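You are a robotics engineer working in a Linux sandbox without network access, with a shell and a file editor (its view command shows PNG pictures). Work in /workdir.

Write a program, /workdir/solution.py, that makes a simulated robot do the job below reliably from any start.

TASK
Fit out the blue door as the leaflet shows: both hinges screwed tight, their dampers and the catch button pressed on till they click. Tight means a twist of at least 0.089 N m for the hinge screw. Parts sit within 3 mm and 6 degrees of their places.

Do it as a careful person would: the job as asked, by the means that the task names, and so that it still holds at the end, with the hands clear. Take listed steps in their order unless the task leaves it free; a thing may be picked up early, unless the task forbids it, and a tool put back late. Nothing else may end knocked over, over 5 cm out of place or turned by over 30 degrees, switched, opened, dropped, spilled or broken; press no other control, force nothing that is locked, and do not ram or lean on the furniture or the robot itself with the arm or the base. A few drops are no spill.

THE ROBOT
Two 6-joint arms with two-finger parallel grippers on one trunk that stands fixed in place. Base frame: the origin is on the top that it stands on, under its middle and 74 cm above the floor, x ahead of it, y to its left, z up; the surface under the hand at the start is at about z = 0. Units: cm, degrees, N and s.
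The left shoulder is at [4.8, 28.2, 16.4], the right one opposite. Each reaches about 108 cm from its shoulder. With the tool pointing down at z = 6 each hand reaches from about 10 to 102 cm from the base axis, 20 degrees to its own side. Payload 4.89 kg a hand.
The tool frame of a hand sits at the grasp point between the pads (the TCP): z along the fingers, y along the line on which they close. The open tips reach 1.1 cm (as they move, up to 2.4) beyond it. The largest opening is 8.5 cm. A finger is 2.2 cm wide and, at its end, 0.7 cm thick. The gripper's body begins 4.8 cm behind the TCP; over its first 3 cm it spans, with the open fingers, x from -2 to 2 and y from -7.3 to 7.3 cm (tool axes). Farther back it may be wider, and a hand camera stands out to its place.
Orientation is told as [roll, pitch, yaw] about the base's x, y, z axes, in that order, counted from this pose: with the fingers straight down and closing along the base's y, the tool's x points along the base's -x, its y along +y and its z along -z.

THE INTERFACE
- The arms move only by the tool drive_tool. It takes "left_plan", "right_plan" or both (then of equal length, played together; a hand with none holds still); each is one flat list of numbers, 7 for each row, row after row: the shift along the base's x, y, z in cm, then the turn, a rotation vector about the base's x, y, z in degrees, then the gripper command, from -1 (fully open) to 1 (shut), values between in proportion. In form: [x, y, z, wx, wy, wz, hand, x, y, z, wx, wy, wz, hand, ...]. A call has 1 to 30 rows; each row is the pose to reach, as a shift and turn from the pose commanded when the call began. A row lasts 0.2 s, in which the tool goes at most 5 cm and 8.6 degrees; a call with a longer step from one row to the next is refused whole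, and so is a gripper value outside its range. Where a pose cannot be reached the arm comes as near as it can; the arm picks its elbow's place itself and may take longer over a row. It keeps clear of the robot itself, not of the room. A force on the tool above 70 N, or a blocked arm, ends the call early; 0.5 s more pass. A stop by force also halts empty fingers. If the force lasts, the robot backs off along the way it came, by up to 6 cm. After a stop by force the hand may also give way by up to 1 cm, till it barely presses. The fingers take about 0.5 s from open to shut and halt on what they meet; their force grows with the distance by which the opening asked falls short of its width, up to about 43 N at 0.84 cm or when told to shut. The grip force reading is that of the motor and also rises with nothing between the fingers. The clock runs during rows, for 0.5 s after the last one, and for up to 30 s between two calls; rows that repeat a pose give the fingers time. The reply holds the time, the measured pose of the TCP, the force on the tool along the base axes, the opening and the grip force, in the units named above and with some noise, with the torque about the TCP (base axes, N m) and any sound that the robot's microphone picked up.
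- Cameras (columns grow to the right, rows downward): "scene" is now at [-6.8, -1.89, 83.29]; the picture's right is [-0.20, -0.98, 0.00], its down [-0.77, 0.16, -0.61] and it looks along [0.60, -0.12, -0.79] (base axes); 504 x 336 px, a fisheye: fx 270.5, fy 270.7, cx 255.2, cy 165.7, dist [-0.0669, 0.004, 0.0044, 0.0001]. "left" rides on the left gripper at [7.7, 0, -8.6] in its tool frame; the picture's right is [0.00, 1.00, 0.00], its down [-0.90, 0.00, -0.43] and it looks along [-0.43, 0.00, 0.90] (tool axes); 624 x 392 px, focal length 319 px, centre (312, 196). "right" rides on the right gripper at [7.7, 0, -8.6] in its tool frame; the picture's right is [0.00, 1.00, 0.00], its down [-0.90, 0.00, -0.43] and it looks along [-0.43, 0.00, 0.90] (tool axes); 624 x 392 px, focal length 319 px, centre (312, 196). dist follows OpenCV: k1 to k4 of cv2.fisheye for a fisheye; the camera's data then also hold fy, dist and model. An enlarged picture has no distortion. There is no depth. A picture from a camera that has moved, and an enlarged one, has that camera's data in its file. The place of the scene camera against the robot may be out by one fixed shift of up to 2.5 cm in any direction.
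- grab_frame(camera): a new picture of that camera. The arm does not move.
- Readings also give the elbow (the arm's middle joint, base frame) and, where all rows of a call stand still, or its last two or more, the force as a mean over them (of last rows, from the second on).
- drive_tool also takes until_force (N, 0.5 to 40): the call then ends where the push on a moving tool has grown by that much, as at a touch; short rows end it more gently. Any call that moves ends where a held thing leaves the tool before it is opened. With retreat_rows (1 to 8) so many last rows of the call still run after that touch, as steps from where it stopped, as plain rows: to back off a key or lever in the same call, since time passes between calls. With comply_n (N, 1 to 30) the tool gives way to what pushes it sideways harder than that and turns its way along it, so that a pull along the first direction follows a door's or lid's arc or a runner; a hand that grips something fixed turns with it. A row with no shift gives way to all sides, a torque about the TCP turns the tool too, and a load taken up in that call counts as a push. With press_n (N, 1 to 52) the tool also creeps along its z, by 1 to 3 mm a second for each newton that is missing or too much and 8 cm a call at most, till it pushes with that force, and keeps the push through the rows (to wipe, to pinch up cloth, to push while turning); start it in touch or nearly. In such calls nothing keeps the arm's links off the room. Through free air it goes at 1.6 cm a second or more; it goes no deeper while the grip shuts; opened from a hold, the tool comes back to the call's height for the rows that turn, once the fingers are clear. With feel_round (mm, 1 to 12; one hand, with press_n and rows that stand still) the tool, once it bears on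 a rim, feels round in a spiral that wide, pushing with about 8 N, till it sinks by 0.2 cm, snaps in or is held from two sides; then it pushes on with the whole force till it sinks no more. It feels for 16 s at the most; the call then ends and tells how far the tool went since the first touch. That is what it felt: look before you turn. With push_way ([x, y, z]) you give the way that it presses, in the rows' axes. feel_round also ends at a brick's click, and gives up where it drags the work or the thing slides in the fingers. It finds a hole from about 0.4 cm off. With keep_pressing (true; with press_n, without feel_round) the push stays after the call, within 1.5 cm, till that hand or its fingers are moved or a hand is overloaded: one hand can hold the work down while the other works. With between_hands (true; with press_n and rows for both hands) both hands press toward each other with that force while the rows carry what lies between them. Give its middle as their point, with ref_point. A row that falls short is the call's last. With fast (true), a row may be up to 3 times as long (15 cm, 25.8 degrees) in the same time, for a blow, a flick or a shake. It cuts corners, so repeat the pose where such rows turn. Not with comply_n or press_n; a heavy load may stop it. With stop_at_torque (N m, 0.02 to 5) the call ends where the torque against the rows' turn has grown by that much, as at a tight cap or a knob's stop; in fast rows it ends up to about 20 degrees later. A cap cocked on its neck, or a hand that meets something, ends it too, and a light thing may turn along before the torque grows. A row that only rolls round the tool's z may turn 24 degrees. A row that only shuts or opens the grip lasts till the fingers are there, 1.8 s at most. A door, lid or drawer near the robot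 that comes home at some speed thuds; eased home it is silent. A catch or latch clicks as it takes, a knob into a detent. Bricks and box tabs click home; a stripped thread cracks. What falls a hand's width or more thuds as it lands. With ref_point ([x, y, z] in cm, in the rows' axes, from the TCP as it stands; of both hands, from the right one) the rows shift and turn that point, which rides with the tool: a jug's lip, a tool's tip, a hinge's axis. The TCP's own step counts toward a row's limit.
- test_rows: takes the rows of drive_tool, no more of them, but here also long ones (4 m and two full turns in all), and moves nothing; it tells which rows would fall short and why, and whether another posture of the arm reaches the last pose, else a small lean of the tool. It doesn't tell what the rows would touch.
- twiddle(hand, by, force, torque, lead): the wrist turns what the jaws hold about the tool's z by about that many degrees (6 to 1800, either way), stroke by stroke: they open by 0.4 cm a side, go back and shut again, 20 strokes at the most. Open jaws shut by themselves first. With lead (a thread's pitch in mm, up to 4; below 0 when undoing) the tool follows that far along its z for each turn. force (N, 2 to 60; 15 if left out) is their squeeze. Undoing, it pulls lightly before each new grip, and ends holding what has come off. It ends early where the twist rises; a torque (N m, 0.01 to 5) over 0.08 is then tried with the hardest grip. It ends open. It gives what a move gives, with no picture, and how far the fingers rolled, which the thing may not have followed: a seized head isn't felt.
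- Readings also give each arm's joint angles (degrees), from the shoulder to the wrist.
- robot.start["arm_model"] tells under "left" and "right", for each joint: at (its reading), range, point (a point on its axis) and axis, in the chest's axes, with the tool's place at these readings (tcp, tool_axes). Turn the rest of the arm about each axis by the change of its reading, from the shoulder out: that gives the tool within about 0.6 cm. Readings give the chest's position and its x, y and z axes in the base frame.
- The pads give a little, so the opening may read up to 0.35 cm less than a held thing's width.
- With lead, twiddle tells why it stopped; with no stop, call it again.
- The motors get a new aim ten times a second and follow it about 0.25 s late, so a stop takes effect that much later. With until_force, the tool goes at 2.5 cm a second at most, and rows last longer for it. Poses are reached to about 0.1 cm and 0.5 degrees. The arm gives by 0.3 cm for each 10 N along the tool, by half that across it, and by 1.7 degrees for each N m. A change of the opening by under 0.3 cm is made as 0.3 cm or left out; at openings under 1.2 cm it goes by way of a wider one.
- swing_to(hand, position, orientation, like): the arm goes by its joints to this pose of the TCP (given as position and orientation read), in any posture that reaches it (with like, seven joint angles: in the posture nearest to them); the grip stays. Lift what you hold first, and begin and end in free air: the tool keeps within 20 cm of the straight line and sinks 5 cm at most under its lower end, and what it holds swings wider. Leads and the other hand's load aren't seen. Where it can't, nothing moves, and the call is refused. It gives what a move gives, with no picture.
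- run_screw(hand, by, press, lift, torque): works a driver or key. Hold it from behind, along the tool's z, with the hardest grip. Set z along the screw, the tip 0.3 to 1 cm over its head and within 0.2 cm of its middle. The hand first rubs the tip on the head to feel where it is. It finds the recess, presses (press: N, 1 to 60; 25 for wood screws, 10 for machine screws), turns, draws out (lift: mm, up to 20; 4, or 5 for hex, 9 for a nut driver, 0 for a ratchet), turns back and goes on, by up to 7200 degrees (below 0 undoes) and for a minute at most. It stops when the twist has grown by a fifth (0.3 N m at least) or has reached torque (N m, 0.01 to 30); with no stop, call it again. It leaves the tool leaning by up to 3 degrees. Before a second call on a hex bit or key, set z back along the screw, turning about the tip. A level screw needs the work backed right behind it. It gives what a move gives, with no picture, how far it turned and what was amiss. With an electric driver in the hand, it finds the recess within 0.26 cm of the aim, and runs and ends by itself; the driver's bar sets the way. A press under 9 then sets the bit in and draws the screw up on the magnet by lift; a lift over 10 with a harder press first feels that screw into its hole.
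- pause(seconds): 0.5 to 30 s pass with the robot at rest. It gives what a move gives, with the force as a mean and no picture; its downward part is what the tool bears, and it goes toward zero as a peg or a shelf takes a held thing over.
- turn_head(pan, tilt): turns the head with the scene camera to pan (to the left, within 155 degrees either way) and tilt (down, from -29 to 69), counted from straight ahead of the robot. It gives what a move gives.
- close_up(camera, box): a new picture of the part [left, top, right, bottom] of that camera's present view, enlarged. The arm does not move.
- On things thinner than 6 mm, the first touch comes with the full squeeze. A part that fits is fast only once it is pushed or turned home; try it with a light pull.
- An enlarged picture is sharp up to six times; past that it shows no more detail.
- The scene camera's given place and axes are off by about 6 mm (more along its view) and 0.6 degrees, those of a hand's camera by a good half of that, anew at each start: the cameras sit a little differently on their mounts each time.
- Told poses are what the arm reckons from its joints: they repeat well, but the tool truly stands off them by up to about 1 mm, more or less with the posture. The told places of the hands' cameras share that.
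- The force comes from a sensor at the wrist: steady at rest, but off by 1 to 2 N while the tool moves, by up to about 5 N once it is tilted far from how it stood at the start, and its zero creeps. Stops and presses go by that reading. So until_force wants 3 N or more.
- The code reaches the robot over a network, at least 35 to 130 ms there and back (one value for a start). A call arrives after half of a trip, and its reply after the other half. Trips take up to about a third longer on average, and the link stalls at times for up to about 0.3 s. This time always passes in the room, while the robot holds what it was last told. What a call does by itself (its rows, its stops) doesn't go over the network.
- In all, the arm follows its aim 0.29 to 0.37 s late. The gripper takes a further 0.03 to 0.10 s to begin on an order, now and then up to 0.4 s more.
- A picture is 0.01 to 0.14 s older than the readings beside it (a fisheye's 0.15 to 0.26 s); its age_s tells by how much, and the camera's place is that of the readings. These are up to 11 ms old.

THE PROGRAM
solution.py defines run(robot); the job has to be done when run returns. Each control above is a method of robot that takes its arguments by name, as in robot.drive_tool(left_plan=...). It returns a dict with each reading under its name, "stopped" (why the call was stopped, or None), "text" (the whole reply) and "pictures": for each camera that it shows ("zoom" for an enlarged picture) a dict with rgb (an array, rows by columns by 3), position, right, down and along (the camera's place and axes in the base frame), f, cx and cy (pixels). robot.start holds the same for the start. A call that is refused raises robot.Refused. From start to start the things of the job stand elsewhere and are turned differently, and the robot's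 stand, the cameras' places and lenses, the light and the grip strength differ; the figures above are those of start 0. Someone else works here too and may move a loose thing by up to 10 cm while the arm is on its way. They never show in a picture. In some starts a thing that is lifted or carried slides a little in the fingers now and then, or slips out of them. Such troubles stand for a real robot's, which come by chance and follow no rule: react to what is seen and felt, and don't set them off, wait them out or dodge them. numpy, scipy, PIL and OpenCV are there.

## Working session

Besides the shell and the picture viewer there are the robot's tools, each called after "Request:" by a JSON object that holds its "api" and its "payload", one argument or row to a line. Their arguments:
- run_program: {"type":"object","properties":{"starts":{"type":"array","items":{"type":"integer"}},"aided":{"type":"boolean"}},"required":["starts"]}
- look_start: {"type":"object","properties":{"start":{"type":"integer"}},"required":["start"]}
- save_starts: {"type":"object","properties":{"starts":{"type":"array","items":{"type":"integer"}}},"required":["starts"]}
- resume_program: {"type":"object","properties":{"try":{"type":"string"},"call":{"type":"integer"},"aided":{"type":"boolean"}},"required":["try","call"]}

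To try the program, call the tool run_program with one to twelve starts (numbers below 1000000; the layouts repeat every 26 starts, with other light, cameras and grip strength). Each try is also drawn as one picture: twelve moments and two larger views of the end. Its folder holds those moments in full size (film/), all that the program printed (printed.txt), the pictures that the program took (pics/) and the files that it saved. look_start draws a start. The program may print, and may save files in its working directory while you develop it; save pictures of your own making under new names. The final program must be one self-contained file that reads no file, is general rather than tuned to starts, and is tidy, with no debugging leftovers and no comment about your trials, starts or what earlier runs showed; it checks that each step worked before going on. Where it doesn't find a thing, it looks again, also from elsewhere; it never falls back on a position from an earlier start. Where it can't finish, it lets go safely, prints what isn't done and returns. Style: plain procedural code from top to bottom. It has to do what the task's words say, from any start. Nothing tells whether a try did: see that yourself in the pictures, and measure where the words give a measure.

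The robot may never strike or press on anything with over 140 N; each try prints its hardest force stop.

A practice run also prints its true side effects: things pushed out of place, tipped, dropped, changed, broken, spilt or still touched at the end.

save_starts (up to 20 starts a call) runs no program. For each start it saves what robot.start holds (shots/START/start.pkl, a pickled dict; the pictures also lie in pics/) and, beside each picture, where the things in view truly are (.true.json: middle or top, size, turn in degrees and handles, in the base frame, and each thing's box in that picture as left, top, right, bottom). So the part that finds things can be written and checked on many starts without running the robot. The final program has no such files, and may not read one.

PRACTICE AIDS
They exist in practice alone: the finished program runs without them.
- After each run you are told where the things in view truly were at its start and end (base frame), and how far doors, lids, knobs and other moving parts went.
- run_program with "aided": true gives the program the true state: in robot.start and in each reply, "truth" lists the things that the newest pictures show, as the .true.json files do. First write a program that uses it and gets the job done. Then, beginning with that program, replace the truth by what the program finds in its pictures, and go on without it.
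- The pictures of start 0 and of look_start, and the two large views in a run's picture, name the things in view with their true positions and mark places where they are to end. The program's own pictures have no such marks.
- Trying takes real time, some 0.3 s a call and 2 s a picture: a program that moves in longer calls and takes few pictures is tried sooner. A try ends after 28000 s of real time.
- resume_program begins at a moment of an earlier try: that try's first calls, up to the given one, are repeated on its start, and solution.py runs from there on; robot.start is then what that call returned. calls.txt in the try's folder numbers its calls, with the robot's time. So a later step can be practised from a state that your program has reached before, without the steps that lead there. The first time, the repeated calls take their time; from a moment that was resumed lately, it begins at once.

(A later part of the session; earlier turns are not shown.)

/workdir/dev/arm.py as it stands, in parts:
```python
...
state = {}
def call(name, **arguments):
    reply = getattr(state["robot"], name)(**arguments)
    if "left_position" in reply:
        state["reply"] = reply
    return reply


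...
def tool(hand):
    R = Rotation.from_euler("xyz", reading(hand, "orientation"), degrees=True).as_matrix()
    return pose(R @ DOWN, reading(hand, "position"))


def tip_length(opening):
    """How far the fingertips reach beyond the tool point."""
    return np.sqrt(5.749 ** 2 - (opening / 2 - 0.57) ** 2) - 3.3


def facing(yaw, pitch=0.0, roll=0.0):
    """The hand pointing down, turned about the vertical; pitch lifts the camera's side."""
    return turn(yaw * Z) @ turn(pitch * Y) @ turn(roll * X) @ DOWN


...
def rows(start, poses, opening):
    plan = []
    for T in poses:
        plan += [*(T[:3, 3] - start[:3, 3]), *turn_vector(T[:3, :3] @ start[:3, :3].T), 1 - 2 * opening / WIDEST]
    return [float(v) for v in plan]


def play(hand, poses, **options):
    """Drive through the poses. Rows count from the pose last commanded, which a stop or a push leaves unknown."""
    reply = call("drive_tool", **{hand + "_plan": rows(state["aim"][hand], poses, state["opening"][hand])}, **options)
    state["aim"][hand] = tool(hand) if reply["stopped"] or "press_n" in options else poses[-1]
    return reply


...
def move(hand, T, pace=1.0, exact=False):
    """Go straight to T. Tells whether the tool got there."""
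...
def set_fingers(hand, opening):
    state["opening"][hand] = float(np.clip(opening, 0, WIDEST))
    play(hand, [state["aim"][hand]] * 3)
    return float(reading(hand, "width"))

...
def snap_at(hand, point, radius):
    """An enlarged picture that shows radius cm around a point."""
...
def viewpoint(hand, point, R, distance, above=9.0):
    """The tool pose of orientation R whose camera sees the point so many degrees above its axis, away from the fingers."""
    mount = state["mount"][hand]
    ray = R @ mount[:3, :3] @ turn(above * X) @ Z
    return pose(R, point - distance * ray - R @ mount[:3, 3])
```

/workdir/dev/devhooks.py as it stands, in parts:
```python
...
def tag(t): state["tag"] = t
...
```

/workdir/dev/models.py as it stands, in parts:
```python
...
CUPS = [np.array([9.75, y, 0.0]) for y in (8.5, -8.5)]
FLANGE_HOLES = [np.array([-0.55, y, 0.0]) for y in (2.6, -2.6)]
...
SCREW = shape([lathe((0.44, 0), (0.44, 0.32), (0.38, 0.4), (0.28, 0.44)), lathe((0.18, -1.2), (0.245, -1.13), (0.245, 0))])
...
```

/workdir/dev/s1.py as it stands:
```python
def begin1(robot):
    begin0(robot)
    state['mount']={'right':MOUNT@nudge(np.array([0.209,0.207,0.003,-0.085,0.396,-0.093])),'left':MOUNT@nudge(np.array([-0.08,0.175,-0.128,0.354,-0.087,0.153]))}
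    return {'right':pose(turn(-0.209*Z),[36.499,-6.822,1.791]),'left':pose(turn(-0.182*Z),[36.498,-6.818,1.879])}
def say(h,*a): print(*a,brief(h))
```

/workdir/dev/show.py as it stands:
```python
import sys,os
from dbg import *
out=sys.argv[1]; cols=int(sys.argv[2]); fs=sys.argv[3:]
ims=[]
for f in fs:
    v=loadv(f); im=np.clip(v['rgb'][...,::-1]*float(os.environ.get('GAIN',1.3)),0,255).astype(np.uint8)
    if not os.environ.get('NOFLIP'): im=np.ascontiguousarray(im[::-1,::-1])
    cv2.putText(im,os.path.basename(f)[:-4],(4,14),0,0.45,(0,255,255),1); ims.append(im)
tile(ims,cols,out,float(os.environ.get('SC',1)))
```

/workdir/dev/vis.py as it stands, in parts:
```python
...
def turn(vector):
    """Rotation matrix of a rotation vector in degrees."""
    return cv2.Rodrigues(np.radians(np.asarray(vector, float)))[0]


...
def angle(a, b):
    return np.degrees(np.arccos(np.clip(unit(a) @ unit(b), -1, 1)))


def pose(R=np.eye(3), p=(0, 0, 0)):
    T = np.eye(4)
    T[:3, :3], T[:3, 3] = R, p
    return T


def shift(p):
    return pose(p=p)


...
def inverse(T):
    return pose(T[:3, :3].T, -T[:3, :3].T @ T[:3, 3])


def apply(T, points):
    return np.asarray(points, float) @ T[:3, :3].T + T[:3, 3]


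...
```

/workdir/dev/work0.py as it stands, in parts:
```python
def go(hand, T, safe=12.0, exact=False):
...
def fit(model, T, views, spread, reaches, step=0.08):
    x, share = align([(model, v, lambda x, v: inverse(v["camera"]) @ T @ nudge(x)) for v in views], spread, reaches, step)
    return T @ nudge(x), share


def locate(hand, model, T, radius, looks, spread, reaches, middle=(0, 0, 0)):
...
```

Request:
{"api": "resume_program", "payload": {
  "try": "019_start1",
  "call": 145,
  "aided": true
}}

```text
start 1: the program ran to its end; ended at 590 s after 183 calls; force stops 0; side effects: topbox screw1 is still touched; picture: runs/024_start1/film.png
truly, at the start (base frame, cm): top-box door middle [36.5, -6.8, 0.9], turned -90.0 degrees; concealed hinge middle [21.4, 30.2, 1.7], turned 41.0 degrees; concealed hinge middle [28.0, 17.0, 1.9], turned 78.0 degrees; hinge screw middle [43.7, -24.2, 1.2], turned 156.0 degrees; hinge screw middle [45.0, -32.8, 1.8], turned -90.0 degrees; hinge screw middle [52.8, -19.7, 0.3], turned -6.0 degrees; hinge screw middle [42.7, -40.3, 1.2], turned -105.0 degrees; soft-close damper middle [40.8, 24.3, 1.9], turned -73.0 degrees; soft-close damper middle [39.5, 16.9, 1.9], turned 111.0 degrees; catch button middle [42.2, -30.4, 1.9], turned -177.0 degrees; screw parts board middle [36.0, -34.5, 1.0], turned -90.0 degrees; stubby screwdriver middle [30.0, -36.0, 2.6], turned -90.0 degrees; hinge leaflet middle [62.7, 30.4, 13.3], turned -89.0 degrees; hinge parts board middle [33.9, 25.4, 1.1], turned -93.0 degrees
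truly, at the end (base frame, cm): top-box door middle [36.4, -6.9, 0.9], turned -90.0 degrees; concealed hinge middle [21.4, 30.5, 1.7], turned 42.0 degrees; concealed hinge middle [48.8, -15.4, 2.1], turned -90.0 degrees; hinge screw middle [43.7, -24.2, 1.2], turned 156.0 degrees; hinge screw middle [45.5, -18.0, 1.6], turned 61.0 degrees; hinge screw middle [52.8, -19.7, 0.3], turned -6.0 degrees; soft-close damper middle [40.8, 24.4, 1.9], turned -73.0 degrees; soft-close damper middle [39.4, 17.0, 1.9], turned 111.0 degrees; screw parts board middle [36.0, -34.5, 1.0], turned -90.0 degrees; stubby screwdriver middle [30.0, -36.0, 2.6], turned -90.0 degrees; hinge parts board middle [33.8, 25.6, 1.1], turned -94.0 degrees; hinge leaflet middle [62.7, 30.4, 13.3], turned -89.0 degrees
zero 0.008333333333333333
8 0.07 55.0
8 0.03 55.0
2 0.15 55.0
2 0.11 54.0
20 0.12 54.0
20 0.12 54.0
4 0.06 54.0
4 0.01 54.0
zero 0.001 0.001
80.7 80.6 -0.05 -0.014 54.0
81.4 81.3 -0.06 -0.008 54.0
82.1 82.1 -0.05 -0.002 54.0
82.8 82.8 -0.08 -0.004 55.0
83.5 83.3 -0.04 -0.004 55.0
84.2 84.3 -0.08 -0.01 55.0
84.9 84.8 -0.06 -0.014 56.0
85.6 85.5 -0.08 -0.018 56.0
86.3 86.2 -0.09 -0.012 57.0
87.0 87.0 -0.07 -0.008 57.0
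87.7 87.5 -0.03 -0.018 58.0
88.4 88.5 -0.02 -0.012 59.0
89.1 89.0 -0.04 -0.016 59.0
89.8 89.7 -0.02 -0.014 60.0
90.5 90.5 -0.05 -0.018 61.0
```

```bash
cd /workdir/dev; cat > ../solution.py <<'EOF'
def run(robot):
    r=robot.drive_tool(left_plan=[0,0,0,0,0,0,1]*6,right_plan=[0,0,0,0,0,0,1]*6)
    print('GRIP',r['left_finger_force'],r['right_finger_force'])
EOF
```

```text
(no output)
```

Request:
{"api": "run_program", "payload": {
  "starts": [0,2,3,4,5,6,7,8,9,10,11,12],
  "aided": true
}}

```text
start 0: the program ran to its end; ended at 2 s after 1 calls; force stops 0; side effects: none; picture: runs/025_start0/film.png
truly, at the start (base frame, cm): top-box door middle [36.0, 0.0, 0.9], turned -90.0 degrees; concealed hinge middle [38.5, 40.8, 1.7], turned -39.0 degrees; concealed hinge middle [31.6, 23.2, 1.9], turned -20.0 degrees; hinge screw middle [43.1, -17.2, 0.4], turned 114.0 degrees; hinge screw middle [53.5, -16.6, 0.4], turned 103.0 degrees; hinge screw middle [48.1, -40.2, 1.2], turned -12.0 degrees; soft-close damper middle [50.0, 33.4, 1.4], turned 24.0 degrees; soft-close damper middle [43.4, 26.8, 1.9], turned 38.0 degrees; hinge leaflet middle [63.6, 40.4, 13.3], turned -89.0 degrees; screw parts board middle [36.4, -33.7, 1.0], turned -79.0 degrees; hinge parts board middle [36.0, 29.5, 1.1], turned -90.0 degrees; stubby screwdriver middle [30.8, -36.3, 2.6], turned -79.0 degrees
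truly, at the end (base frame, cm): top-box door middle [36.0, 0.0, 0.9], turned -90.0 degrees; concealed hinge middle [38.5, 40.8, 1.7], turned -39.0 degrees; concealed hinge middle [31.6, 23.2, 1.9], turned -20.0 degrees; hinge screw middle [43.1, -17.2, 0.4], turned 114.0 degrees; hinge screw middle [53.5, -16.6, 0.4], turned 103.0 degrees; hinge screw middle [48.1, -40.2, 1.2], turned -12.0 degrees; soft-close damper middle [50.0, 33.4, 1.4], turned 24.0 degrees; soft-close damper middle [43.4, 26.8, 1.9], turned 38.0 degrees; hinge leaflet middle [63.6, 40.4, 13.3], turned -89.0 degrees; screw parts board middle [36.4, -33.7, 1.0], turned -79.0 degrees; hinge parts board middle [36.0, 29.5, 1.1], turned -90.0 degrees; stubby screwdriver middle [30.8, -36.3, 2.6], turned -79.0 degrees
GRIP 32.6 35.2

start 2: the program ran to its end; ended at 2 s after 1 calls; force stops 0; side effects: none; picture: runs/025_start2/film.png
truly, at the start (base frame, cm): top-box door middle [31.9, -4.3, 0.9], turned -92.0 degrees; concealed hinge middle [25.8, 30.7, 2.2], turned -102.0 degrees; concealed hinge middle [31.4, 20.1, 2.4], turned -90.0 degrees; hinge screw middle [60.6, -29.3, 0.3], turned -57.0 degrees; soft-close damper middle [51.0, 20.0, 1.2], turned 148.0 degrees; soft-close damper middle [39.9, 15.4, 1.9], turned 123.0 degrees; catch button middle [45.2, -31.1, 1.0], turned 172.0 degrees; hinge leaflet middle [63.0, 36.0, 13.3], turned -90.0 degrees; screw parts board middle [32.3, -38.9, 1.0], turned -109.0 degrees; hinge parts board middle [36.1, 25.0, 1.1], turned -90.0 degrees; stubby screwdriver middle [26.1, -38.4, 2.6], turned -109.0 degrees
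truly, at the end (base frame, cm): top-box door middle [31.9, -4.3, 0.9], turned -92.0 degrees; concealed hinge middle [25.8, 30.7, 2.2], turned -102.0 degrees; concealed hinge middle [31.4, 20.1, 2.4], turned -90.0 degrees; hinge screw middle [60.6, -29.3, 0.3], turned -57.0 degrees; soft-close damper middle [51.0, 20.0, 1.2], turned 148.0 degrees; soft-close damper middle [39.9, 15.4, 1.9], turned 123.0 degrees; catch button middle [45.2, -31.1, 1.0], turned 172.0 degrees; hinge leaflet middle [63.0, 36.0, 13.3], turned -90.0 degrees; screw parts board middle [32.3, -38.9, 1.0], turned -109.0 degrees; hinge parts board middle [36.1, 25.0, 1.1], turned -90.0 degrees; stubby screwdriver middle [26.1, -38.4, 2.6], turned -109.0 degrees
GRIP 36.7 36.4

start 3: the program ran to its end; ended at 2 s after 1 calls; force stops 0; side effects: none; picture: runs/025_start3/film.png
truly, at the start (base frame, cm): top-box door middle [31.0, 0.0, 0.9], turned -90.0 degrees; concealed hinge middle [38.2, 43.4, 1.2], turned 46.0 degrees; concealed hinge middle [25.5, 21.9, 2.2], turned 74.0 degrees; soft-close damper middle [34.6, 30.3, 1.9], turned -142.0 degrees; soft-close damper middle [36.0, 17.4, 1.4], turned 90.0 degrees; hinge leaflet middle [56.1, 38.5, 13.3], turned -91.0 degrees; screw parts board middle [31.0, -29.5, 1.0], turned -90.0 degrees; hinge parts board middle [31.0, 29.5, 1.1], turned -90.0 degrees; stubby screwdriver middle [25.0, -31.0, 2.6], turned -90.0 degrees
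truly, at the end (base frame, cm): top-box door middle [31.0, 0.0, 0.9], turned -90.0 degrees; concealed hinge middle [38.2, 43.4, 1.2], turned 46.0 degrees; concealed hinge middle [25.5, 21.9, 2.2], turned 74.0 degrees; soft-close damper middle [34.6, 30.3, 1.9], turned -142.0 degrees; soft-close damper middle [36.0, 17.4, 1.4], turned 90.0 degrees; hinge leaflet middle [56.1, 38.5, 13.3], turned -91.0 degrees; screw parts board middle [31.0, -29.5, 1.0], turned -90.0 degrees; hinge parts board middle [31.0, 29.5, 1.1], turned -90.0 degrees; stubby screwdriver middle [25.0, -31.0, 2.6], turned -90.0 degrees
GRIP 29.0 36.4

start 4: the program ran to its end; ended at 2 s after 1 calls; force stops 0; side effects: none; picture: runs/025_start4/film.png
truly, at the start (base frame, cm): top-box door middle [28.6, -0.1, 0.9], turned -91.0 degrees; concealed hinge middle [26.6, 41.8, 1.2], turned 84.0 degrees; concealed hinge middle [24.1, 21.8, 2.1], turned -72.0 degrees; hinge screw middle [43.8, -20.2, 1.2], turned -13.0 degrees; soft-close damper middle [39.8, 30.2, 1.9], turned 50.0 degrees; soft-close damper middle [35.2, 23.6, 1.9], turned -13.0 degrees; hinge leaflet middle [57.9, 41.4, 13.3], turned -90.0 degrees; screw parts board middle [31.0, -29.5, 1.0], turned -90.0 degrees; stubby screwdriver middle [25.0, -31.0, 2.6], turned -90.0 degrees; hinge parts board middle [31.5, 29.1, 1.1], turned -90.0 degrees
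truly, at the end (base frame, cm): top-box door middle [28.6, -0.1, 0.9], turned -91.0 degrees; concealed hinge middle [26.6, 41.8, 1.2], turned 84.0 degrees; concealed hinge middle [24.1, 21.8, 2.1], turned -72.0 degrees; hinge screw middle [43.8, -20.2, 1.2], turned -13.0 degrees; soft-close damper middle [39.8, 30.2, 1.9], turned 50.0 degrees; soft-close damper middle [35.2, 23.6, 1.9], turned -13.0 degrees; hinge leaflet middle [57.9, 41.4, 13.3], turned -90.0 degrees; screw parts board middle [31.0, -29.5, 1.0], turned -90.0 degrees; stubby screwdriver middle [25.0, -31.0, 2.6], turned -90.0 degrees; hinge parts board middle [31.5, 29.1, 1.1], turned -90.0 degrees
GRIP 34.5 34.4

start 5: the program ran to its end; ended at 2 s after 1 calls; force stops 0; side effects: none; picture: runs/025_start5/film.png
truly, at the start (base frame, cm): top-box door middle [36.0, 5.0, 0.9], turned -90.0 degrees; concealed hinge middle [28.4, 45.8, 1.7], turned -70.0 degrees; concealed hinge middle [31.2, 27.5, 1.9], turned -35.0 degrees; hinge screw middle [52.9, -22.6, 0.3], turned 12.0 degrees; soft-close damper middle [43.5, 35.7, 1.9], turned 123.0 degrees; soft-close damper middle [45.3, 25.4, 1.9], turned 17.0 degrees; hinge leaflet middle [61.7, 44.2, 13.3], turned -88.0 degrees; hinge parts board middle [36.0, 34.5, 1.1], turned -90.0 degrees; screw parts board middle [36.0, -24.5, 1.0], turned -90.0 degrees; stubby screwdriver middle [30.0, -26.0, 2.6], turned -90.0 degrees
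truly, at the end (base frame, cm): top-box door middle [36.0, 5.0, 0.9], turned -90.0 degrees; concealed hinge middle [28.4, 45.8, 1.7], turned -70.0 degrees; concealed hinge middle [31.2, 27.5, 1.9], turned -35.0 degrees; hinge screw middle [52.9, -22.6, 0.3], turned 12.0 degrees; soft-close damper middle [43.5, 35.7, 1.9], turned 123.0 degrees; soft-close damper middle [45.3, 25.4, 1.9], turned 17.0 degrees; hinge leaflet middle [61.7, 44.2, 13.3], turned -88.0 degrees; hinge parts board middle [36.0, 34.5, 1.1], turned -90.0 degrees; screw parts board middle [36.0, -24.5, 1.0], turned -90.0 degrees; stubby screwdriver middle [30.0, -26.0, 2.6], turned -90.0 degrees
GRIP 39.1 39.1

start 6: the program ran to its end; ended at 3 s after 1 calls; force stops 0; side effects: none; picture: runs/025_start6/film.png
truly, at the start (base frame, cm): top-box door middle [36.0, -5.0, 0.9], turned -90.0 degrees; concealed hinge middle [19.4, 29.6, 1.2], turned 120.0 degrees; concealed hinge middle [30.3, 15.9, 1.9], turned 101.0 degrees; soft-close damper middle [49.1, 28.2, 1.9], turned 85.0 degrees; soft-close damper middle [39.5, 17.2, 1.9], turned 76.0 degrees; hinge leaflet middle [63.0, 36.0, 13.3], turned -90.0 degrees; screw parts board middle [36.6, -35.6, 1.0], turned -93.0 degrees; hinge parts board middle [36.0, 24.5, 1.1], turned -90.0 degrees; stubby screwdriver middle [30.5, -36.8, 2.6], turned -93.0 degrees
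truly, at the end (base frame, cm): top-box door middle [36.0, -5.0, 0.9], turned -90.0 degrees; concealed hinge middle [19.4, 29.6, 1.2], turned 120.0 degrees; concealed hinge middle [30.3, 15.9, 1.9], turned 101.0 degrees; soft-close damper middle [49.1, 28.2, 1.9], turned 85.0 degrees; soft-close damper middle [39.5, 17.2, 1.9], turned 76.0 degrees; hinge leaflet middle [63.0, 36.0, 13.3], turned -90.0 degrees; screw parts board middle [36.6, -35.6, 1.0], turned -93.0 degrees; hinge parts board middle [36.0, 24.5, 1.1], turned -90.0 degrees; stubby screwdriver middle [30.5, -36.8, 2.6], turned -93.0 degrees
GRIP 38.1 33.3

start 7: the program ran to its end; ended at 2 s after 1 calls; force stops 0; side effects: none; picture: runs/025_start7/film.png
truly, at the start (base frame, cm): top-box door middle [31.0, 0.0, 0.9], turned -90.0 degrees; concealed hinge middle [26.5, 36.1, 2.1], turned 100.0 degrees; concealed hinge middle [25.2, 26.3, 2.4], turned -93.0 degrees; soft-close damper middle [42.7, 32.7, 1.9], turned 160.0 degrees; soft-close damper middle [29.1, 19.4, 1.4], turned -93.0 degrees; hinge leaflet middle [55.8, 41.5, 13.3], turned -90.0 degrees; hinge parts board middle [30.2, 30.8, 1.1], turned -93.0 degrees; screw parts board middle [31.0, -29.5, 1.0], turned -90.0 degrees
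truly, at the end (base frame, cm): top-box door middle [31.0, 0.0, 0.9], turned -90.0 degrees; concealed hinge middle [26.5, 36.1, 2.1], turned 100.0 degrees; concealed hinge middle [25.2, 26.3, 2.4], turned -93.0 degrees; soft-close damper middle [42.7, 32.7, 1.9], turned 160.0 degrees; soft-close damper middle [29.1, 19.4, 1.4], turned -93.0 degrees; hinge leaflet middle [55.8, 41.5, 13.3], turned -90.0 degrees; hinge parts board middle [30.2, 30.8, 1.1], turned -93.0 degrees; screw parts board middle [31.0, -29.5, 1.0], turned -90.0 degrees
GRIP 33.6 33.4

start 8: the program ran to its end; ended at 2 s after 1 calls; force stops 0; side effects: none; picture: runs/025_start8/film.png
truly, at the start (base frame, cm): top-box door middle [36.0, 0.0, 0.9], turned -90.0 degrees; concealed hinge middle [19.4, 35.2, 1.2], turned 112.0 degrees; concealed hinge middle [30.5, 22.0, 1.9], turned 126.0 degrees; soft-close damper middle [48.9, 18.1, 1.4], turned -77.0 degrees; soft-close damper middle [41.7, 19.6, 1.9], turned -65.0 degrees; hinge parts board middle [35.8, 29.7, 1.1], turned -93.0 degrees; hinge leaflet middle [63.1, 43.7, 13.3], turned -90.0 degrees; screw parts board middle [36.0, -29.5, 1.0], turned -90.0 degrees
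truly, at the end (base frame, cm): top-box door middle [36.0, 0.0, 0.9], turned -90.0 degrees; concealed hinge middle [19.4, 35.2, 1.2], turned 112.0 degrees; concealed hinge middle [30.5, 22.0, 1.9], turned 126.0 degrees; soft-close damper middle [48.9, 18.1, 1.4], turned -77.0 degrees; soft-close damper middle [41.7, 19.6, 1.9], turned -65.0 degrees; hinge parts board middle [35.8, 29.7, 1.1], turned -93.0 degrees; hinge leaflet middle [63.1, 43.7, 13.3], turned -90.0 degrees; screw parts board middle [36.0, -29.5, 1.0], turned -90.0 degrees
GRIP 39.5 39.6

start 9: the program ran to its end; ended at 3 s after 1 calls; force stops 0; side effects: none; picture: runs/025_start9/film.png
truly, at the start (base frame, cm): top-box door middle [28.2, -0.4, 0.9], turned -93.0 degrees; concealed hinge middle [37.4, 39.2, 1.9], turned -105.0 degrees; concealed hinge middle [26.6, 23.4, 2.1], turned 81.0 degrees; hinge screw middle [57.5, -26.3, 0.3], turned 101.0 degrees; soft-close damper middle [41.6, 30.9, 1.9], turned -44.0 degrees; soft-close damper middle [35.2, 27.2, 1.9], turned -25.0 degrees; hinge leaflet middle [56.5, 42.0, 13.3], turned -90.0 degrees; hinge parts board middle [30.1, 29.3, 1.1], turned -93.0 degrees
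truly, at the end (base frame, cm): top-box door middle [28.2, -0.4, 0.9], turned -93.0 degrees; concealed hinge middle [37.4, 39.2, 1.9], turned -105.0 degrees; concealed hinge middle [26.6, 23.4, 2.1], turned 81.0 degrees; hinge screw middle [57.5, -26.3, 0.3], turned 101.0 degrees; soft-close damper middle [41.6, 30.9, 1.9], turned -44.0 degrees; soft-close damper middle [35.2, 27.2, 1.9], turned -25.0 degrees; hinge leaflet middle [56.5, 42.0, 13.3], turned -90.0 degrees; hinge parts board middle [30.1, 29.3, 1.1], turned -93.0 degrees
GRIP 37.8 37.6

start 10: the program ran to its end; ended at 2 s after 1 calls; force stops 0; side effects: none; picture: runs/025_start10/film.png
truly, at the start (base frame, cm): top-box door middle [34.6, -5.9, 0.9], turned -87.0 degrees; concealed hinge middle [32.2, 38.6, 1.2], turned 15.0 degrees; concealed hinge middle [30.4, 17.1, 2.0], turned 28.0 degrees; hinge screw middle [54.6, -19.9, 0.3], turned 66.0 degrees; soft-close damper middle [38.9, 26.8, 1.9], turned -143.0 degrees; soft-close damper middle [40.0, 18.1, 1.9], turned 48.0 degrees; hinge leaflet middle [61.4, 32.8, 13.3], turned -88.0 degrees; screw parts board middle [36.0, -34.5, 1.0], turned -90.0 degrees; stubby screwdriver middle [30.0, -36.0, 2.6], turned -90.0 degrees; hinge parts board middle [36.0, 24.5, 1.1], turned -90.0 degrees
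truly, at the end (base frame, cm): top-box door middle [34.6, -5.9, 0.9], turned -87.0 degrees; concealed hinge middle [32.2, 38.6, 1.2], turned 15.0 degrees; concealed hinge middle [30.4, 17.1, 2.0], turned 28.0 degrees; hinge screw middle [54.6, -19.9, 0.3], turned 66.0 degrees; soft-close damper middle [38.9, 26.8, 1.9], turned -143.0 degrees; soft-close damper middle [40.0, 18.1, 1.9], turned 48.0 degrees; hinge leaflet middle [61.4, 32.8, 13.3], turned -88.0 degrees; screw parts board middle [36.0, -34.5, 1.0], turned -90.0 degrees; stubby screwdriver middle [30.0, -36.0, 2.6], turned -90.0 degrees; hinge parts board middle [36.0, 24.5, 1.1], turned -90.0 degrees
GRIP 31.8 34.2

start 11: the program ran to its end; ended at 3 s after 1 calls; force stops 0; side effects: none; picture: runs/025_start11/film.png
truly, at the start (base frame, cm): top-box door middle [33.2, -0.8, 0.9], turned -94.0 degrees; concealed hinge middle [28.1, 39.5, 1.9], turned 72.0 degrees; concealed hinge middle [26.1, 25.3, 2.2], turned 40.0 degrees; soft-close damper middle [51.3, 15.6, 1.0], turned -65.0 degrees; soft-close damper middle [38.2, 26.9, 1.9], turned -91.0 degrees; hinge leaflet middle [63.0, 43.1, 13.3], turned -92.0 degrees; hinge parts board middle [31.2, 31.8, 1.1], turned -91.0 degrees; screw parts board middle [36.0, -29.5, 1.0], turned -90.0 degrees
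truly, at the end (base frame, cm): top-box door middle [33.2, -0.8, 0.9], turned -94.0 degrees; concealed hinge middle [28.1, 39.5, 1.9], turned 72.0 degrees; concealed hinge middle [26.1, 25.3, 2.2], turned 40.0 degrees; soft-close damper middle [51.3, 15.6, 1.0], turned -65.0 degrees; soft-close damper middle [38.2, 26.9, 1.9], turned -91.0 degrees; hinge leaflet middle [63.0, 43.1, 13.3], turned -92.0 degrees; hinge parts board middle [31.2, 31.8, 1.1], turned -91.0 degrees; screw parts board middle [36.0, -29.5, 1.0], turned -90.0 degrees
GRIP 30.9 30.6

start 12: the program ran to its end; ended at 2 s after 1 calls; force stops 0; side effects: none; picture: runs/025_start12/film.png
truly, at the start (base frame, cm): top-box door middle [31.0, 0.0, 0.9], turned -90.0 degrees; concealed hinge middle [27.6, 37.3, 1.9], turned 44.0 degrees; concealed hinge middle [34.2, 23.8, 1.9], turned 118.0 degrees; hinge screw middle [50.9, -28.0, 0.3], turned -39.0 degrees; soft-close damper middle [44.8, 31.4, 1.4], turned -7.0 degrees; soft-close damper middle [23.1, 17.7, 1.0], turned -87.0 degrees; hinge leaflet middle [58.0, 39.8, 13.3], turned -92.0 degrees; hinge parts board middle [30.7, 30.7, 1.1], turned -88.0 degrees
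truly, at the end (base frame, cm): top-box door middle [31.0, 0.0, 0.9], turned -90.0 degrees; concealed hinge middle [27.6, 37.3, 1.9], turned 44.0 degrees; concealed hinge middle [34.2, 23.8, 1.9], turned 118.0 degrees; hinge screw middle [50.9, -28.0, 0.3], turned -39.0 degrees; soft-close damper middle [44.8, 31.4, 1.4], turned -7.0 degrees; soft-close damper middle [23.1, 17.7, 1.0], turned -87.0 degrees; hinge leaflet middle [58.0, 39.8, 13.3], turned -92.0 degrees; hinge parts board middle [30.7, 30.7, 1.1], turned -88.0 degrees
GRIP 32.1 32.3
```

```bash
cd /workdir
cd dev; cat > e11.py <<'EOF'
def upright(axis):
    c=np.cross(Z,axis); return turn(c/max(np.linalg.norm(c),1e-9)*angle(Z,axis))
def run(robot):
    D=begin1(robot)['right']; h='right'; tag('screw')
    P=np.array([42.7,-40.3,1.25]); views=[]
    for yaw,pitch in [(0,13),(80,-20),(-80,-20)]:
        go(h,viewpoint(h,P,facing(yaw,pitch),19,12),safe=9); views.append(snap_at(h,P,1.3))
    fits=[fit(SCREW,pose(upright(turn(a*Z)@turn(79*Y)@Z),P)@shift([0,0,.38]),views,(.2,.2,.1,15,15,.01),[.3,.2,.12,.08,.05]) for a in range(0,360,30)]
    S,sh=max(fits,key=lambda f:f[1]); print(S,np.round([f[1] for f in fits],2))
    axis=S[:3,2]; az=np.degrees(np.arctan2(axis[1],axis[0])); print(az,angle(axis,Z))
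    th=55; R=facing(az,th)
    c=apply(S,[0,0,.16]); up=c[2]-0.9-0.1
    tipz=tip_length(.88)
    G=pose(R,c-up*Z-R@[-1.1,0,tipz])
    print(call('test_rows',right_plan=rows(tool(h),[shift([0,0,10])@G,G],2))['text'][:300])
    set_fingers(h,1.8)
    print(go(h,shift([0,0,2])@G,safe=14),move(h,G,exact=True)); say(h); tag('held'); snap_at(h,c,1.6)
    set_fingers(h,0); say(h)
    held=inverse(tool(h))@S; print(held)
    move(h,shift([0,0,3])@G); v=snap_at(h,apply(tool(h)@held,[0,0,-.4]),1.5)
    S2,sh=fit(SCREW,tool(h)@held,[v],(.05,.05,.05,4,4,.01),[.2,.12,.08,.05]); print(inverse(tool(h)@held)@S2,sh)
    held=inverse(tool(h))@S2
    hole=D@shift(CUPS[1]+FLANGE_HOLES[1])
    def at(yaw,z):
        R=facing(yaw); a=R@held[:3,2]; R=upright(a).T@R
        return pose(R,hole[:3,3]+z*Z-R@held[:3,3])
    print(go(h,at(60,1.9),exact=True)); v=snap_at(h,hole[:3,3]+.9*Z,1.5)
    S2,sh=fit(SCREW,tool(h)@held,[v],(.05,.05,.05,4,4,.01),[.2,.12,.08,.05]); print(inverse(tool(h)@held)@S2,sh)
    for z in (1.5,1.3,1.2,1.1):
        r=play(h,[at(60,z)]*3,until_force=6); say(h,z,(inverse(hole)@tool(h)@held)[:3,3])
        if r['stopped']: break
    snap_at(h,hole[:3,3]+.7*Z,1.5)
    print('held',held.tolist())
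EOF
cat vis.py models.py arm.py devhooks.py work0.py s1.py e11.py > ../solution.py
```

```text
(no output)
```

Request:
{"api": "resume_program", "payload": {
  "try": "013_start1",
  "call": 98,
  "aided": true
}}

```text
start 1: the program ran to its end; ended at 218 s after 27 calls; force stops 0; side effects: topbox screw3 is still touched; picture: runs/026_start1/film.png
truly, at the start (base frame, cm): top-box door middle [36.5, -6.8, 0.9], turned -90.0 degrees; concealed hinge middle [21.4, 30.2, 1.7], turned 41.0 degrees; concealed hinge middle [28.0, 17.0, 1.9], turned 78.0 degrees; hinge screw middle [43.7, -24.2, 1.2], turned 156.0 degrees; hinge screw middle [45.0, -32.8, 1.8], turned -90.0 degrees; hinge screw middle [52.8, -19.7, 0.3], turned -6.0 degrees; hinge screw middle [42.7, -40.3, 1.2], turned -105.0 degrees; soft-close damper middle [40.8, 24.3, 1.9], turned -73.0 degrees; soft-close damper middle [39.5, 16.9, 1.9], turned 111.0 degrees; catch button middle [42.2, -30.4, 1.9], turned -177.0 degrees; screw parts board middle [36.0, -34.5, 1.0], turned -90.0 degrees; stubby screwdriver middle [30.0, -36.0, 2.6], turned -90.0 degrees; hinge leaflet middle [62.7, 30.4, 13.3], turned -89.0 degrees; hinge parts board middle [33.9, 25.4, 1.1], turned -93.0 degrees
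truly, at the end (base frame, cm): top-box door middle [36.5, -6.8, 0.9], turned -90.0 degrees; concealed hinge middle [21.4, 30.5, 1.7], turned 42.0 degrees; concealed hinge middle [49.0, -15.4, 2.1], turned -90.0 degrees; hinge screw middle [43.7, -24.2, 1.2], turned 156.0 degrees; hinge screw middle [52.8, -19.7, 0.3], turned -6.0 degrees; hinge screw middle [45.6, -18.0, 2.6], turned -137.0 degrees; soft-close damper middle [40.8, 24.4, 1.9], turned -73.0 degrees; soft-close damper middle [39.4, 17.0, 1.9], turned 111.0 degrees; screw parts board middle [36.0, -34.5, 1.0], turned -90.0 degrees; stubby screwdriver middle [30.0, -36.0, 2.6], turned -90.0 degrees; hinge parts board middle [33.8, 25.6, 1.1], turned -94.0 degrees; hinge leaflet middle [62.7, 30.4, 13.3], turned -89.0 degrees
[[  0.526   0.572  -0.629  42.428]
 [  0.239   0.611   0.755 -39.997]
 [  0.816  -0.547   0.185   1.346]
 [  0.      0.      0.      1.   ]] [0.12 0.15 0.14 0.11 0.35 0.36 0.11 0.14 0.13 0.13 0.16 0.21]
129.80856790459475 79.35815372060301
right hand would fall short: row 1, 2 (row 1: joint 6 at its end (1 is at the shoulder); short by 0.7 cm and 43.0 degrees; another posture of the arm reaches the last pose)
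True True
t=205 p=[41.41, -38.8, 3.29] o=[0.1, 54.9, 129.8] F=[2.69, -1.83, 1.83] T=[0.23, 0.25, -0.08] w=1.82 g=0.0 stop=None []
t=207 p=[41.41, -38.8, 3.3] o=[0.1, 54.9, 129.8] F=[2.64, -1.83, 1.7] T=[0.22, 0.24, -0.09] w=0.87 g=46.1 stop=None []
[[ 0.756 -0.507 -0.414 -0.695]
 [-0.556 -0.831  0.002 -0.02 ]
 [-0.345  0.229 -0.91   2.41 ]
 [ 0.     0.     0.     1.   ]]
[[ 1.     0.    -0.013 -0.01 ]
 [ 0.     1.     0.012  0.008]
 [ 0.013 -0.012  1.     0.027]
 [ 0.     0.     0.     1.   ]] 0.5336953619589367
True
[[ 1.     0.    -0.014 -0.009]
 [ 0.     1.     0.002 -0.008]
 [ 0.014 -0.002  1.    -0.001]
 [ 0.     0.     0.     1.   ]] 0.5832778846346113
1.5 [ 0.023 -0.041  1.514] t=217 p=[44.82, -19.44, 5.15] o=[0.0, -25.6, 59.9] F=[0.59, -1.1, 0.39] T=[0.06, 0.17, 0.09] w=0.87 g=46.0 stop=None []
1.3 [-0.02  -0.029  1.254] t=218 p=[44.78, -19.43, 4.89] o=[0.0, -25.6, 60.0] F=[-0.63, -1.34, 0.28] T=[0.08, 0.17, 0.08] w=0.87 g=45.5 stop=stopped in row 3 (right hand): the force on the tool changed by as much as was asked; the commanded pose now lies on the row's line, as far along as the tool got ["stopped in row 3 (right hand): the force on the tool changed by as much as was asked; the commanded pose now lies on the row's line, as far along as the tool got"]
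held [[0.7506879795828142, -0.5016670936853306, -0.42988101193607703, -0.7184953248662183], [-0.5561357374331293, -0.831090478056197, -0.0012879573093404837, -0.02097729972037854], [-0.3566238899170683, 0.24003904765190767, -0.9028846309151477, 2.390376207173013], [0.0, 0.0, 0.0, 1.0]]
```

```bash
cd /workdir/dev; R=$(ls -d ../runs/*|tail -1); cat $R/printed.txt | head -14; tail -1 $R/calls.txt; GAIN=1 python3 show.py /tmp/a.png 3 $R/v*.pkl
```

```text
[[  0.526   0.572  -0.629  42.428]
 [  0.239   0.611   0.755 -39.997]
 [  0.816  -0.547   0.185   1.346]
 [  0.      0.      0.      1.   ]] [0.12 0.15 0.14 0.11 0.35 0.36 0.11 0.14 0.13 0.13 0.16 0.21]
129.80856790459475 79.35815372060301
right hand would fall short: row 1, 2 (row 1: joint 6 at its end (1 is at the shoulder); short by 0.7 cm and 43.0 degrees; another posture of the arm reaches the last pose)
True True
t=205 p=[41.41, -38.8, 3.29] o=[0.1, 54.9, 129.8] F=[2.69, -1.83, 1.83] T=[0.23, 0.25, -0.08] w=1.82 g=0.0 stop=None []
t=207 p=[41.41, -38.8, 3.3] o=[0.1, 54.9, 129.8] F=[2.64, -1.83, 1.7] T=[0.22, 0.24, -0.09] w=0.87 g=46.1 stop=None []
[[ 0.756 -0.507 -0.414 -0.695]
 [-0.556 -0.831  0.002 -0.02 ]
 [-0.345  0.229 -0.91   2.41 ]
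 [ 0.     0.     0.     1.   ]]
[[ 1.     0.    -0.013 -0.01 ]
125 218.4 s close_up
```

View /tmp/a.png

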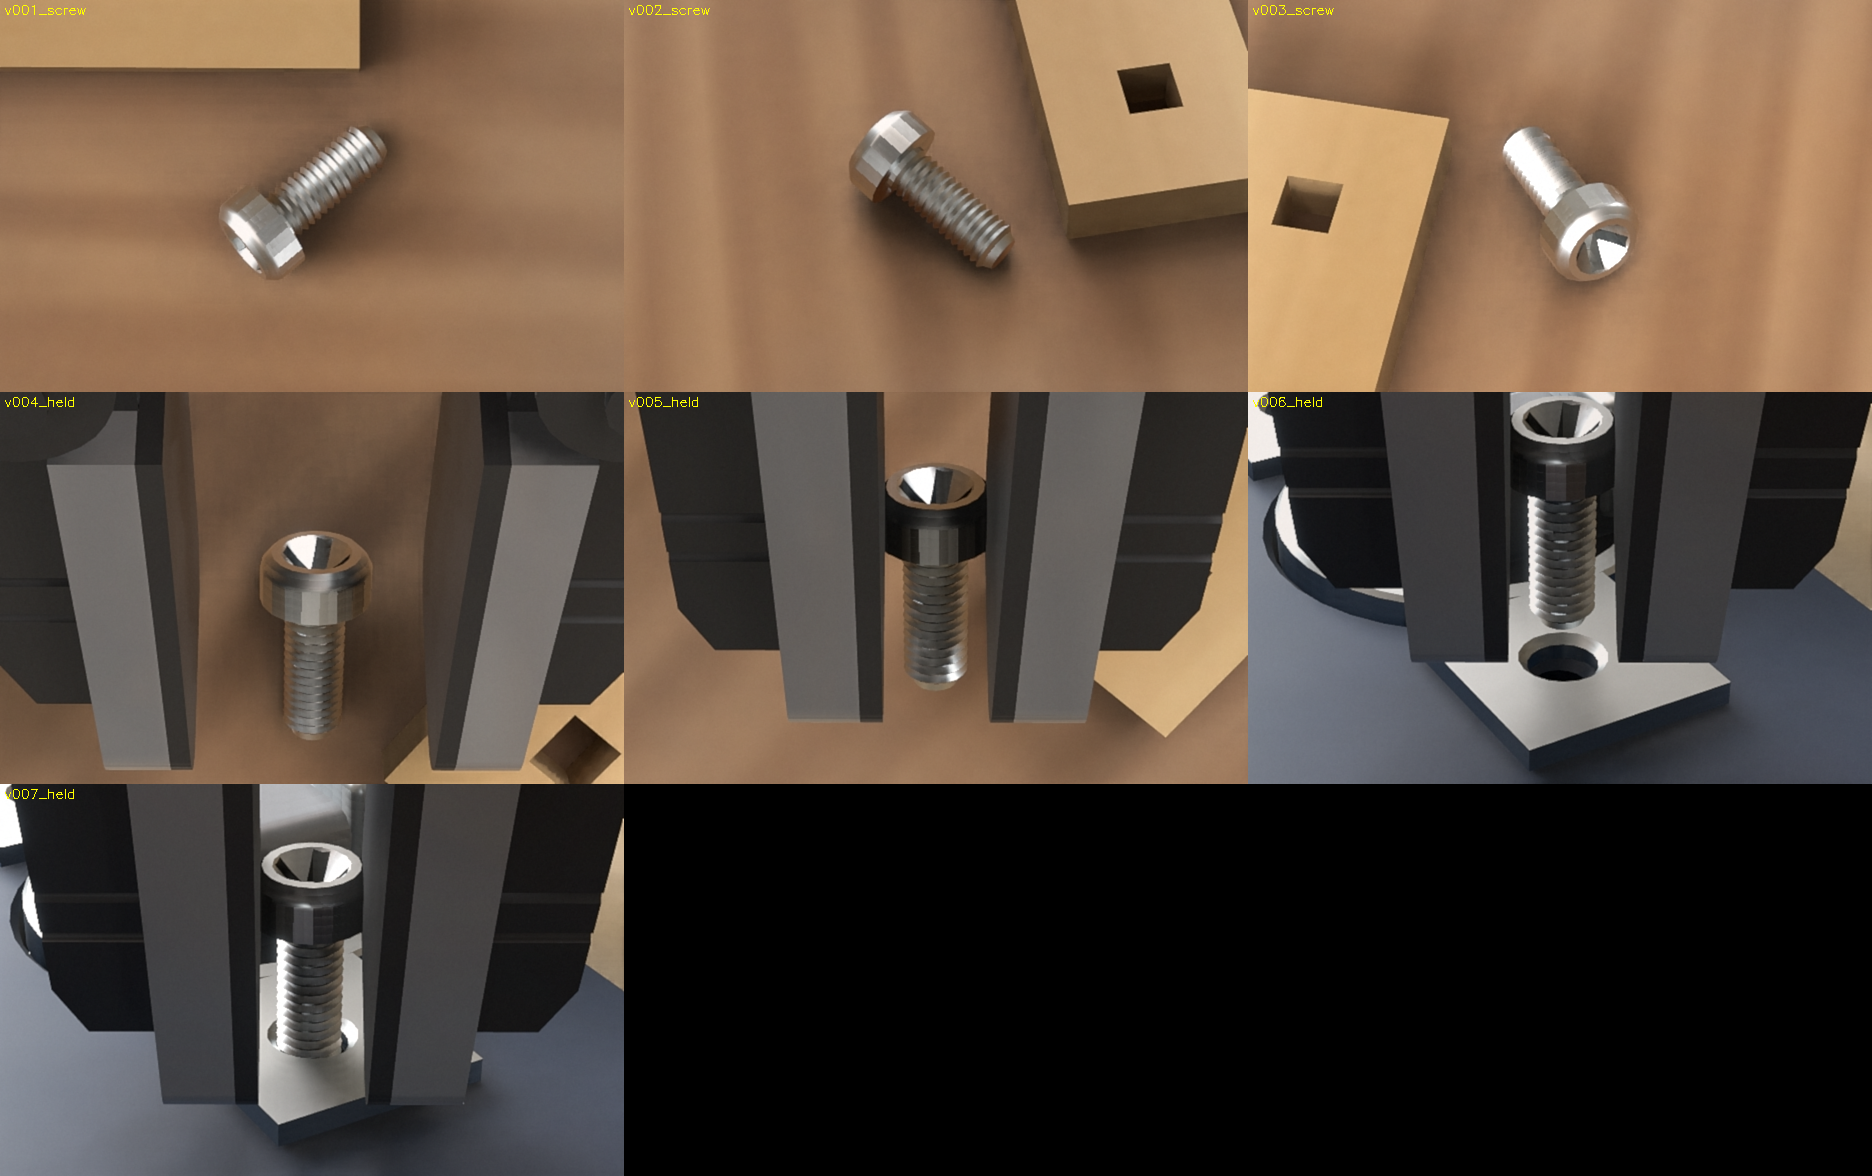

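```bash
cd /workdir/dev; cat > e12.py <<'EOF'
def run(robot):
    D=begin1(robot)['right']; h='right'; tag('screw')
    hole=D@shift(CUPS[1]+FLANGE_HOLES[1])
    def tr1():
        r=call('grab_frame',camera=h)
        t=min([t for t in r['truth'] if 'screw' in t['name']],key=lambda t:np.linalg.norm(np.array(t['centre'])-hole[:3,3]))
        return t['centre'],t['yaw'],t['tilt'],[t['centre'] for t in r['truth'] if 'door' in t['name']]
    print(tr1()); set_fingers(h,1.6); print(tr1()); snap_at(h,hole[:3,3]+.7*Z,1.5)
    move(h,shift([0,0,3])@tool(h)); print(tr1())
    S,sh=locate(h,SCREW,hole@shift([0,0,1.256]),1.5,[(0,-20),(80,-25),(-100,-25)],(.1,.1,.1,4,4,.01),[.2,.12,.08,.05],(0,0,-.3)); print(inverse(hole)@S,sh)
    p=S[:3,3]+[0,0,0.06+tip_length(.88)]
    set_fingers(h,1.4); go(h,pose(facing(140),p+2*Z)); move(h,pose(facing(140),p),exact=True)
    for k in range(4):
        set_fingers(h,0); say(h,'grip')
        play(h,[pose(facing(140-20*i),p-0.05*i/5*Z) for i in range(1,6)]); say(h,tr1()); p=p-0.05*Z
        set_fingers(h,1.4)
        play(h,[pose(facing(40+20*i),p) for i in range(1,6)])
    snap_at(h,hole[:3,3]+.7*Z,1.5)
EOF
cat vis.py models.py arm.py devhooks.py work0.py s1.py e12.py > ../solution.py
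```

```text
(no output)
```

Request:
{"api": "resume_program", "payload": {
  "try": "026_start1",
  "call": 125,
  "aided": true
}}

```text
start 1: the program ran to its end; ended at 279 s after 44 calls; force stops 0; side effects: none; picture: runs/027_start1/film.png
truly, at the start (base frame, cm): top-box door middle [36.5, -6.8, 0.9], turned -90.0 degrees; concealed hinge middle [21.4, 30.2, 1.7], turned 41.0 degrees; concealed hinge middle [28.0, 17.0, 1.9], turned 78.0 degrees; hinge screw middle [43.7, -24.2, 1.2], turned 156.0 degrees; hinge screw middle [45.0, -32.8, 1.8], turned -90.0 degrees; hinge screw middle [52.8, -19.7, 0.3], turned -6.0 degrees; hinge screw middle [42.7, -40.3, 1.2], turned -105.0 degrees; soft-close damper middle [40.8, 24.3, 1.9], turned -73.0 degrees; soft-close damper middle [39.5, 16.9, 1.9], turned 111.0 degrees; catch button middle [42.2, -30.4, 1.9], turned -177.0 degrees; screw parts board middle [36.0, -34.5, 1.0], turned -90.0 degrees; stubby screwdriver middle [30.0, -36.0, 2.6], turned -90.0 degrees; hinge leaflet middle [62.7, 30.4, 13.3], turned -89.0 degrees; hinge parts board middle [33.9, 25.4, 1.1], turned -93.0 degrees
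truly, at the end (base frame, cm): top-box door middle [36.5, -6.8, 0.9], turned -90.0 degrees; concealed hinge middle [21.4, 30.5, 1.7], turned 42.0 degrees; concealed hinge middle [48.9, -15.4, 2.1], turned -90.0 degrees; hinge screw middle [43.7, -24.2, 1.2], turned 156.0 degrees; hinge screw middle [52.8, -19.7, 0.3], turned -6.0 degrees; hinge screw middle [45.6, -18.0, 2.4], turned 178.0 degrees; soft-close damper middle [40.8, 24.4, 1.9], turned -73.0 degrees; soft-close damper middle [39.4, 17.0, 1.9], turned 111.0 degrees; catch button middle [42.2, -30.4, 1.9], turned -177.0 degrees; screw parts board middle [36.0, -34.5, 1.0], turned -90.0 degrees; stubby screwdriver middle [30.0, -36.0, 2.6], turned -90.0 degrees; hinge parts board middle [33.8, 25.6, 1.1], turned -94.0 degrees; hinge leaflet middle [62.7, 30.4, 13.3], turned -89.0 degrees
([45.6, -18.0, 2.6], -137.0, 0, [[36.5, -6.8, 0.9]])
([45.6, -18.0, 2.6], -138.0, 0, [[36.5, -6.8, 0.9]])
([45.6, -18.0, 2.6], -138.0, 0, [[36.5, -6.8, 0.9]])
[[ 1.    -0.    -0.006 -0.009]
 [-0.     1.    -0.007 -0.023]
 [ 0.006  0.007  1.     1.255]
 [ 0.     0.     0.     1.   ]] 0.6348911974170265
grip t=254 p=[45.62, -17.95, 5.57] o=[-0.3, 0.2, 140.0] F=[0.15, -0.37, -0.12] T=[-0.05, 0.06, 0.02] w=0.87 g=45.8 stop=None []
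([45.6, -18.0, 2.6], 122.0, 0, [[36.5, -6.9, 0.9]]) t=256 p=[45.65, -17.94, 5.52] o=[-0.4, 0.2, 39.7] F=[0.2, -0.7, 0.5] T=[0.1, -0.03, 0.01] w=0.87 g=45.8 stop=None []
grip t=261 p=[45.63, -17.95, 5.49] o=[-0.3, 0.1, 139.7] F=[0.09, 0.24, -0.19] T=[-0.16, 0.12, 0.0] w=0.87 g=45.6 stop=None []
([45.6, -18.0, 2.5], 18.0, 0, [[36.5, -6.8, 0.9]]) t=262 p=[45.61, -17.97, 5.45] o=[-0.4, 0.2, 39.6] F=[2.9, 1.4, -0.2] T=[-0.13, 0.05, 0.01] w=0.87 g=45.6 stop=None []
grip t=267 p=[45.59, -17.98, 5.43] o=[-0.3, 0.1, 140.0] F=[-0.19, -0.68, 0.09] T=[-0.04, 0.06, 0.0] w=0.87 g=45.4 stop=None []
([45.6, -18.0, 2.4], -82.0, 0, [[36.5, -6.8, 0.9]]) t=269 p=[45.64, -17.95, 5.41] o=[-0.4, 0.1, 39.7] F=[0.6, -0.2, 1.0] T=[0.05, 0.06, 0.04] w=0.87 g=45.7 stop=None []
grip t=273 p=[45.63, -17.95, 5.42] o=[-0.3, 0.0, 139.8] F=[0.05, -0.95, -0.11] T=[0.02, 0.15, 0.01] w=0.87 g=45.6 stop=None []
([45.6, -18.0, 2.4], 178.0, 0, [[36.5, -6.8, 0.9]]) t=275 p=[45.63, -17.95, 5.37] o=[-0.3, 0.0, 40.0] F=[2.6, 1.0, 0.6] T=[-0.01, 0.01, 0.02] w=0.87 g=46.0 stop=None []
```

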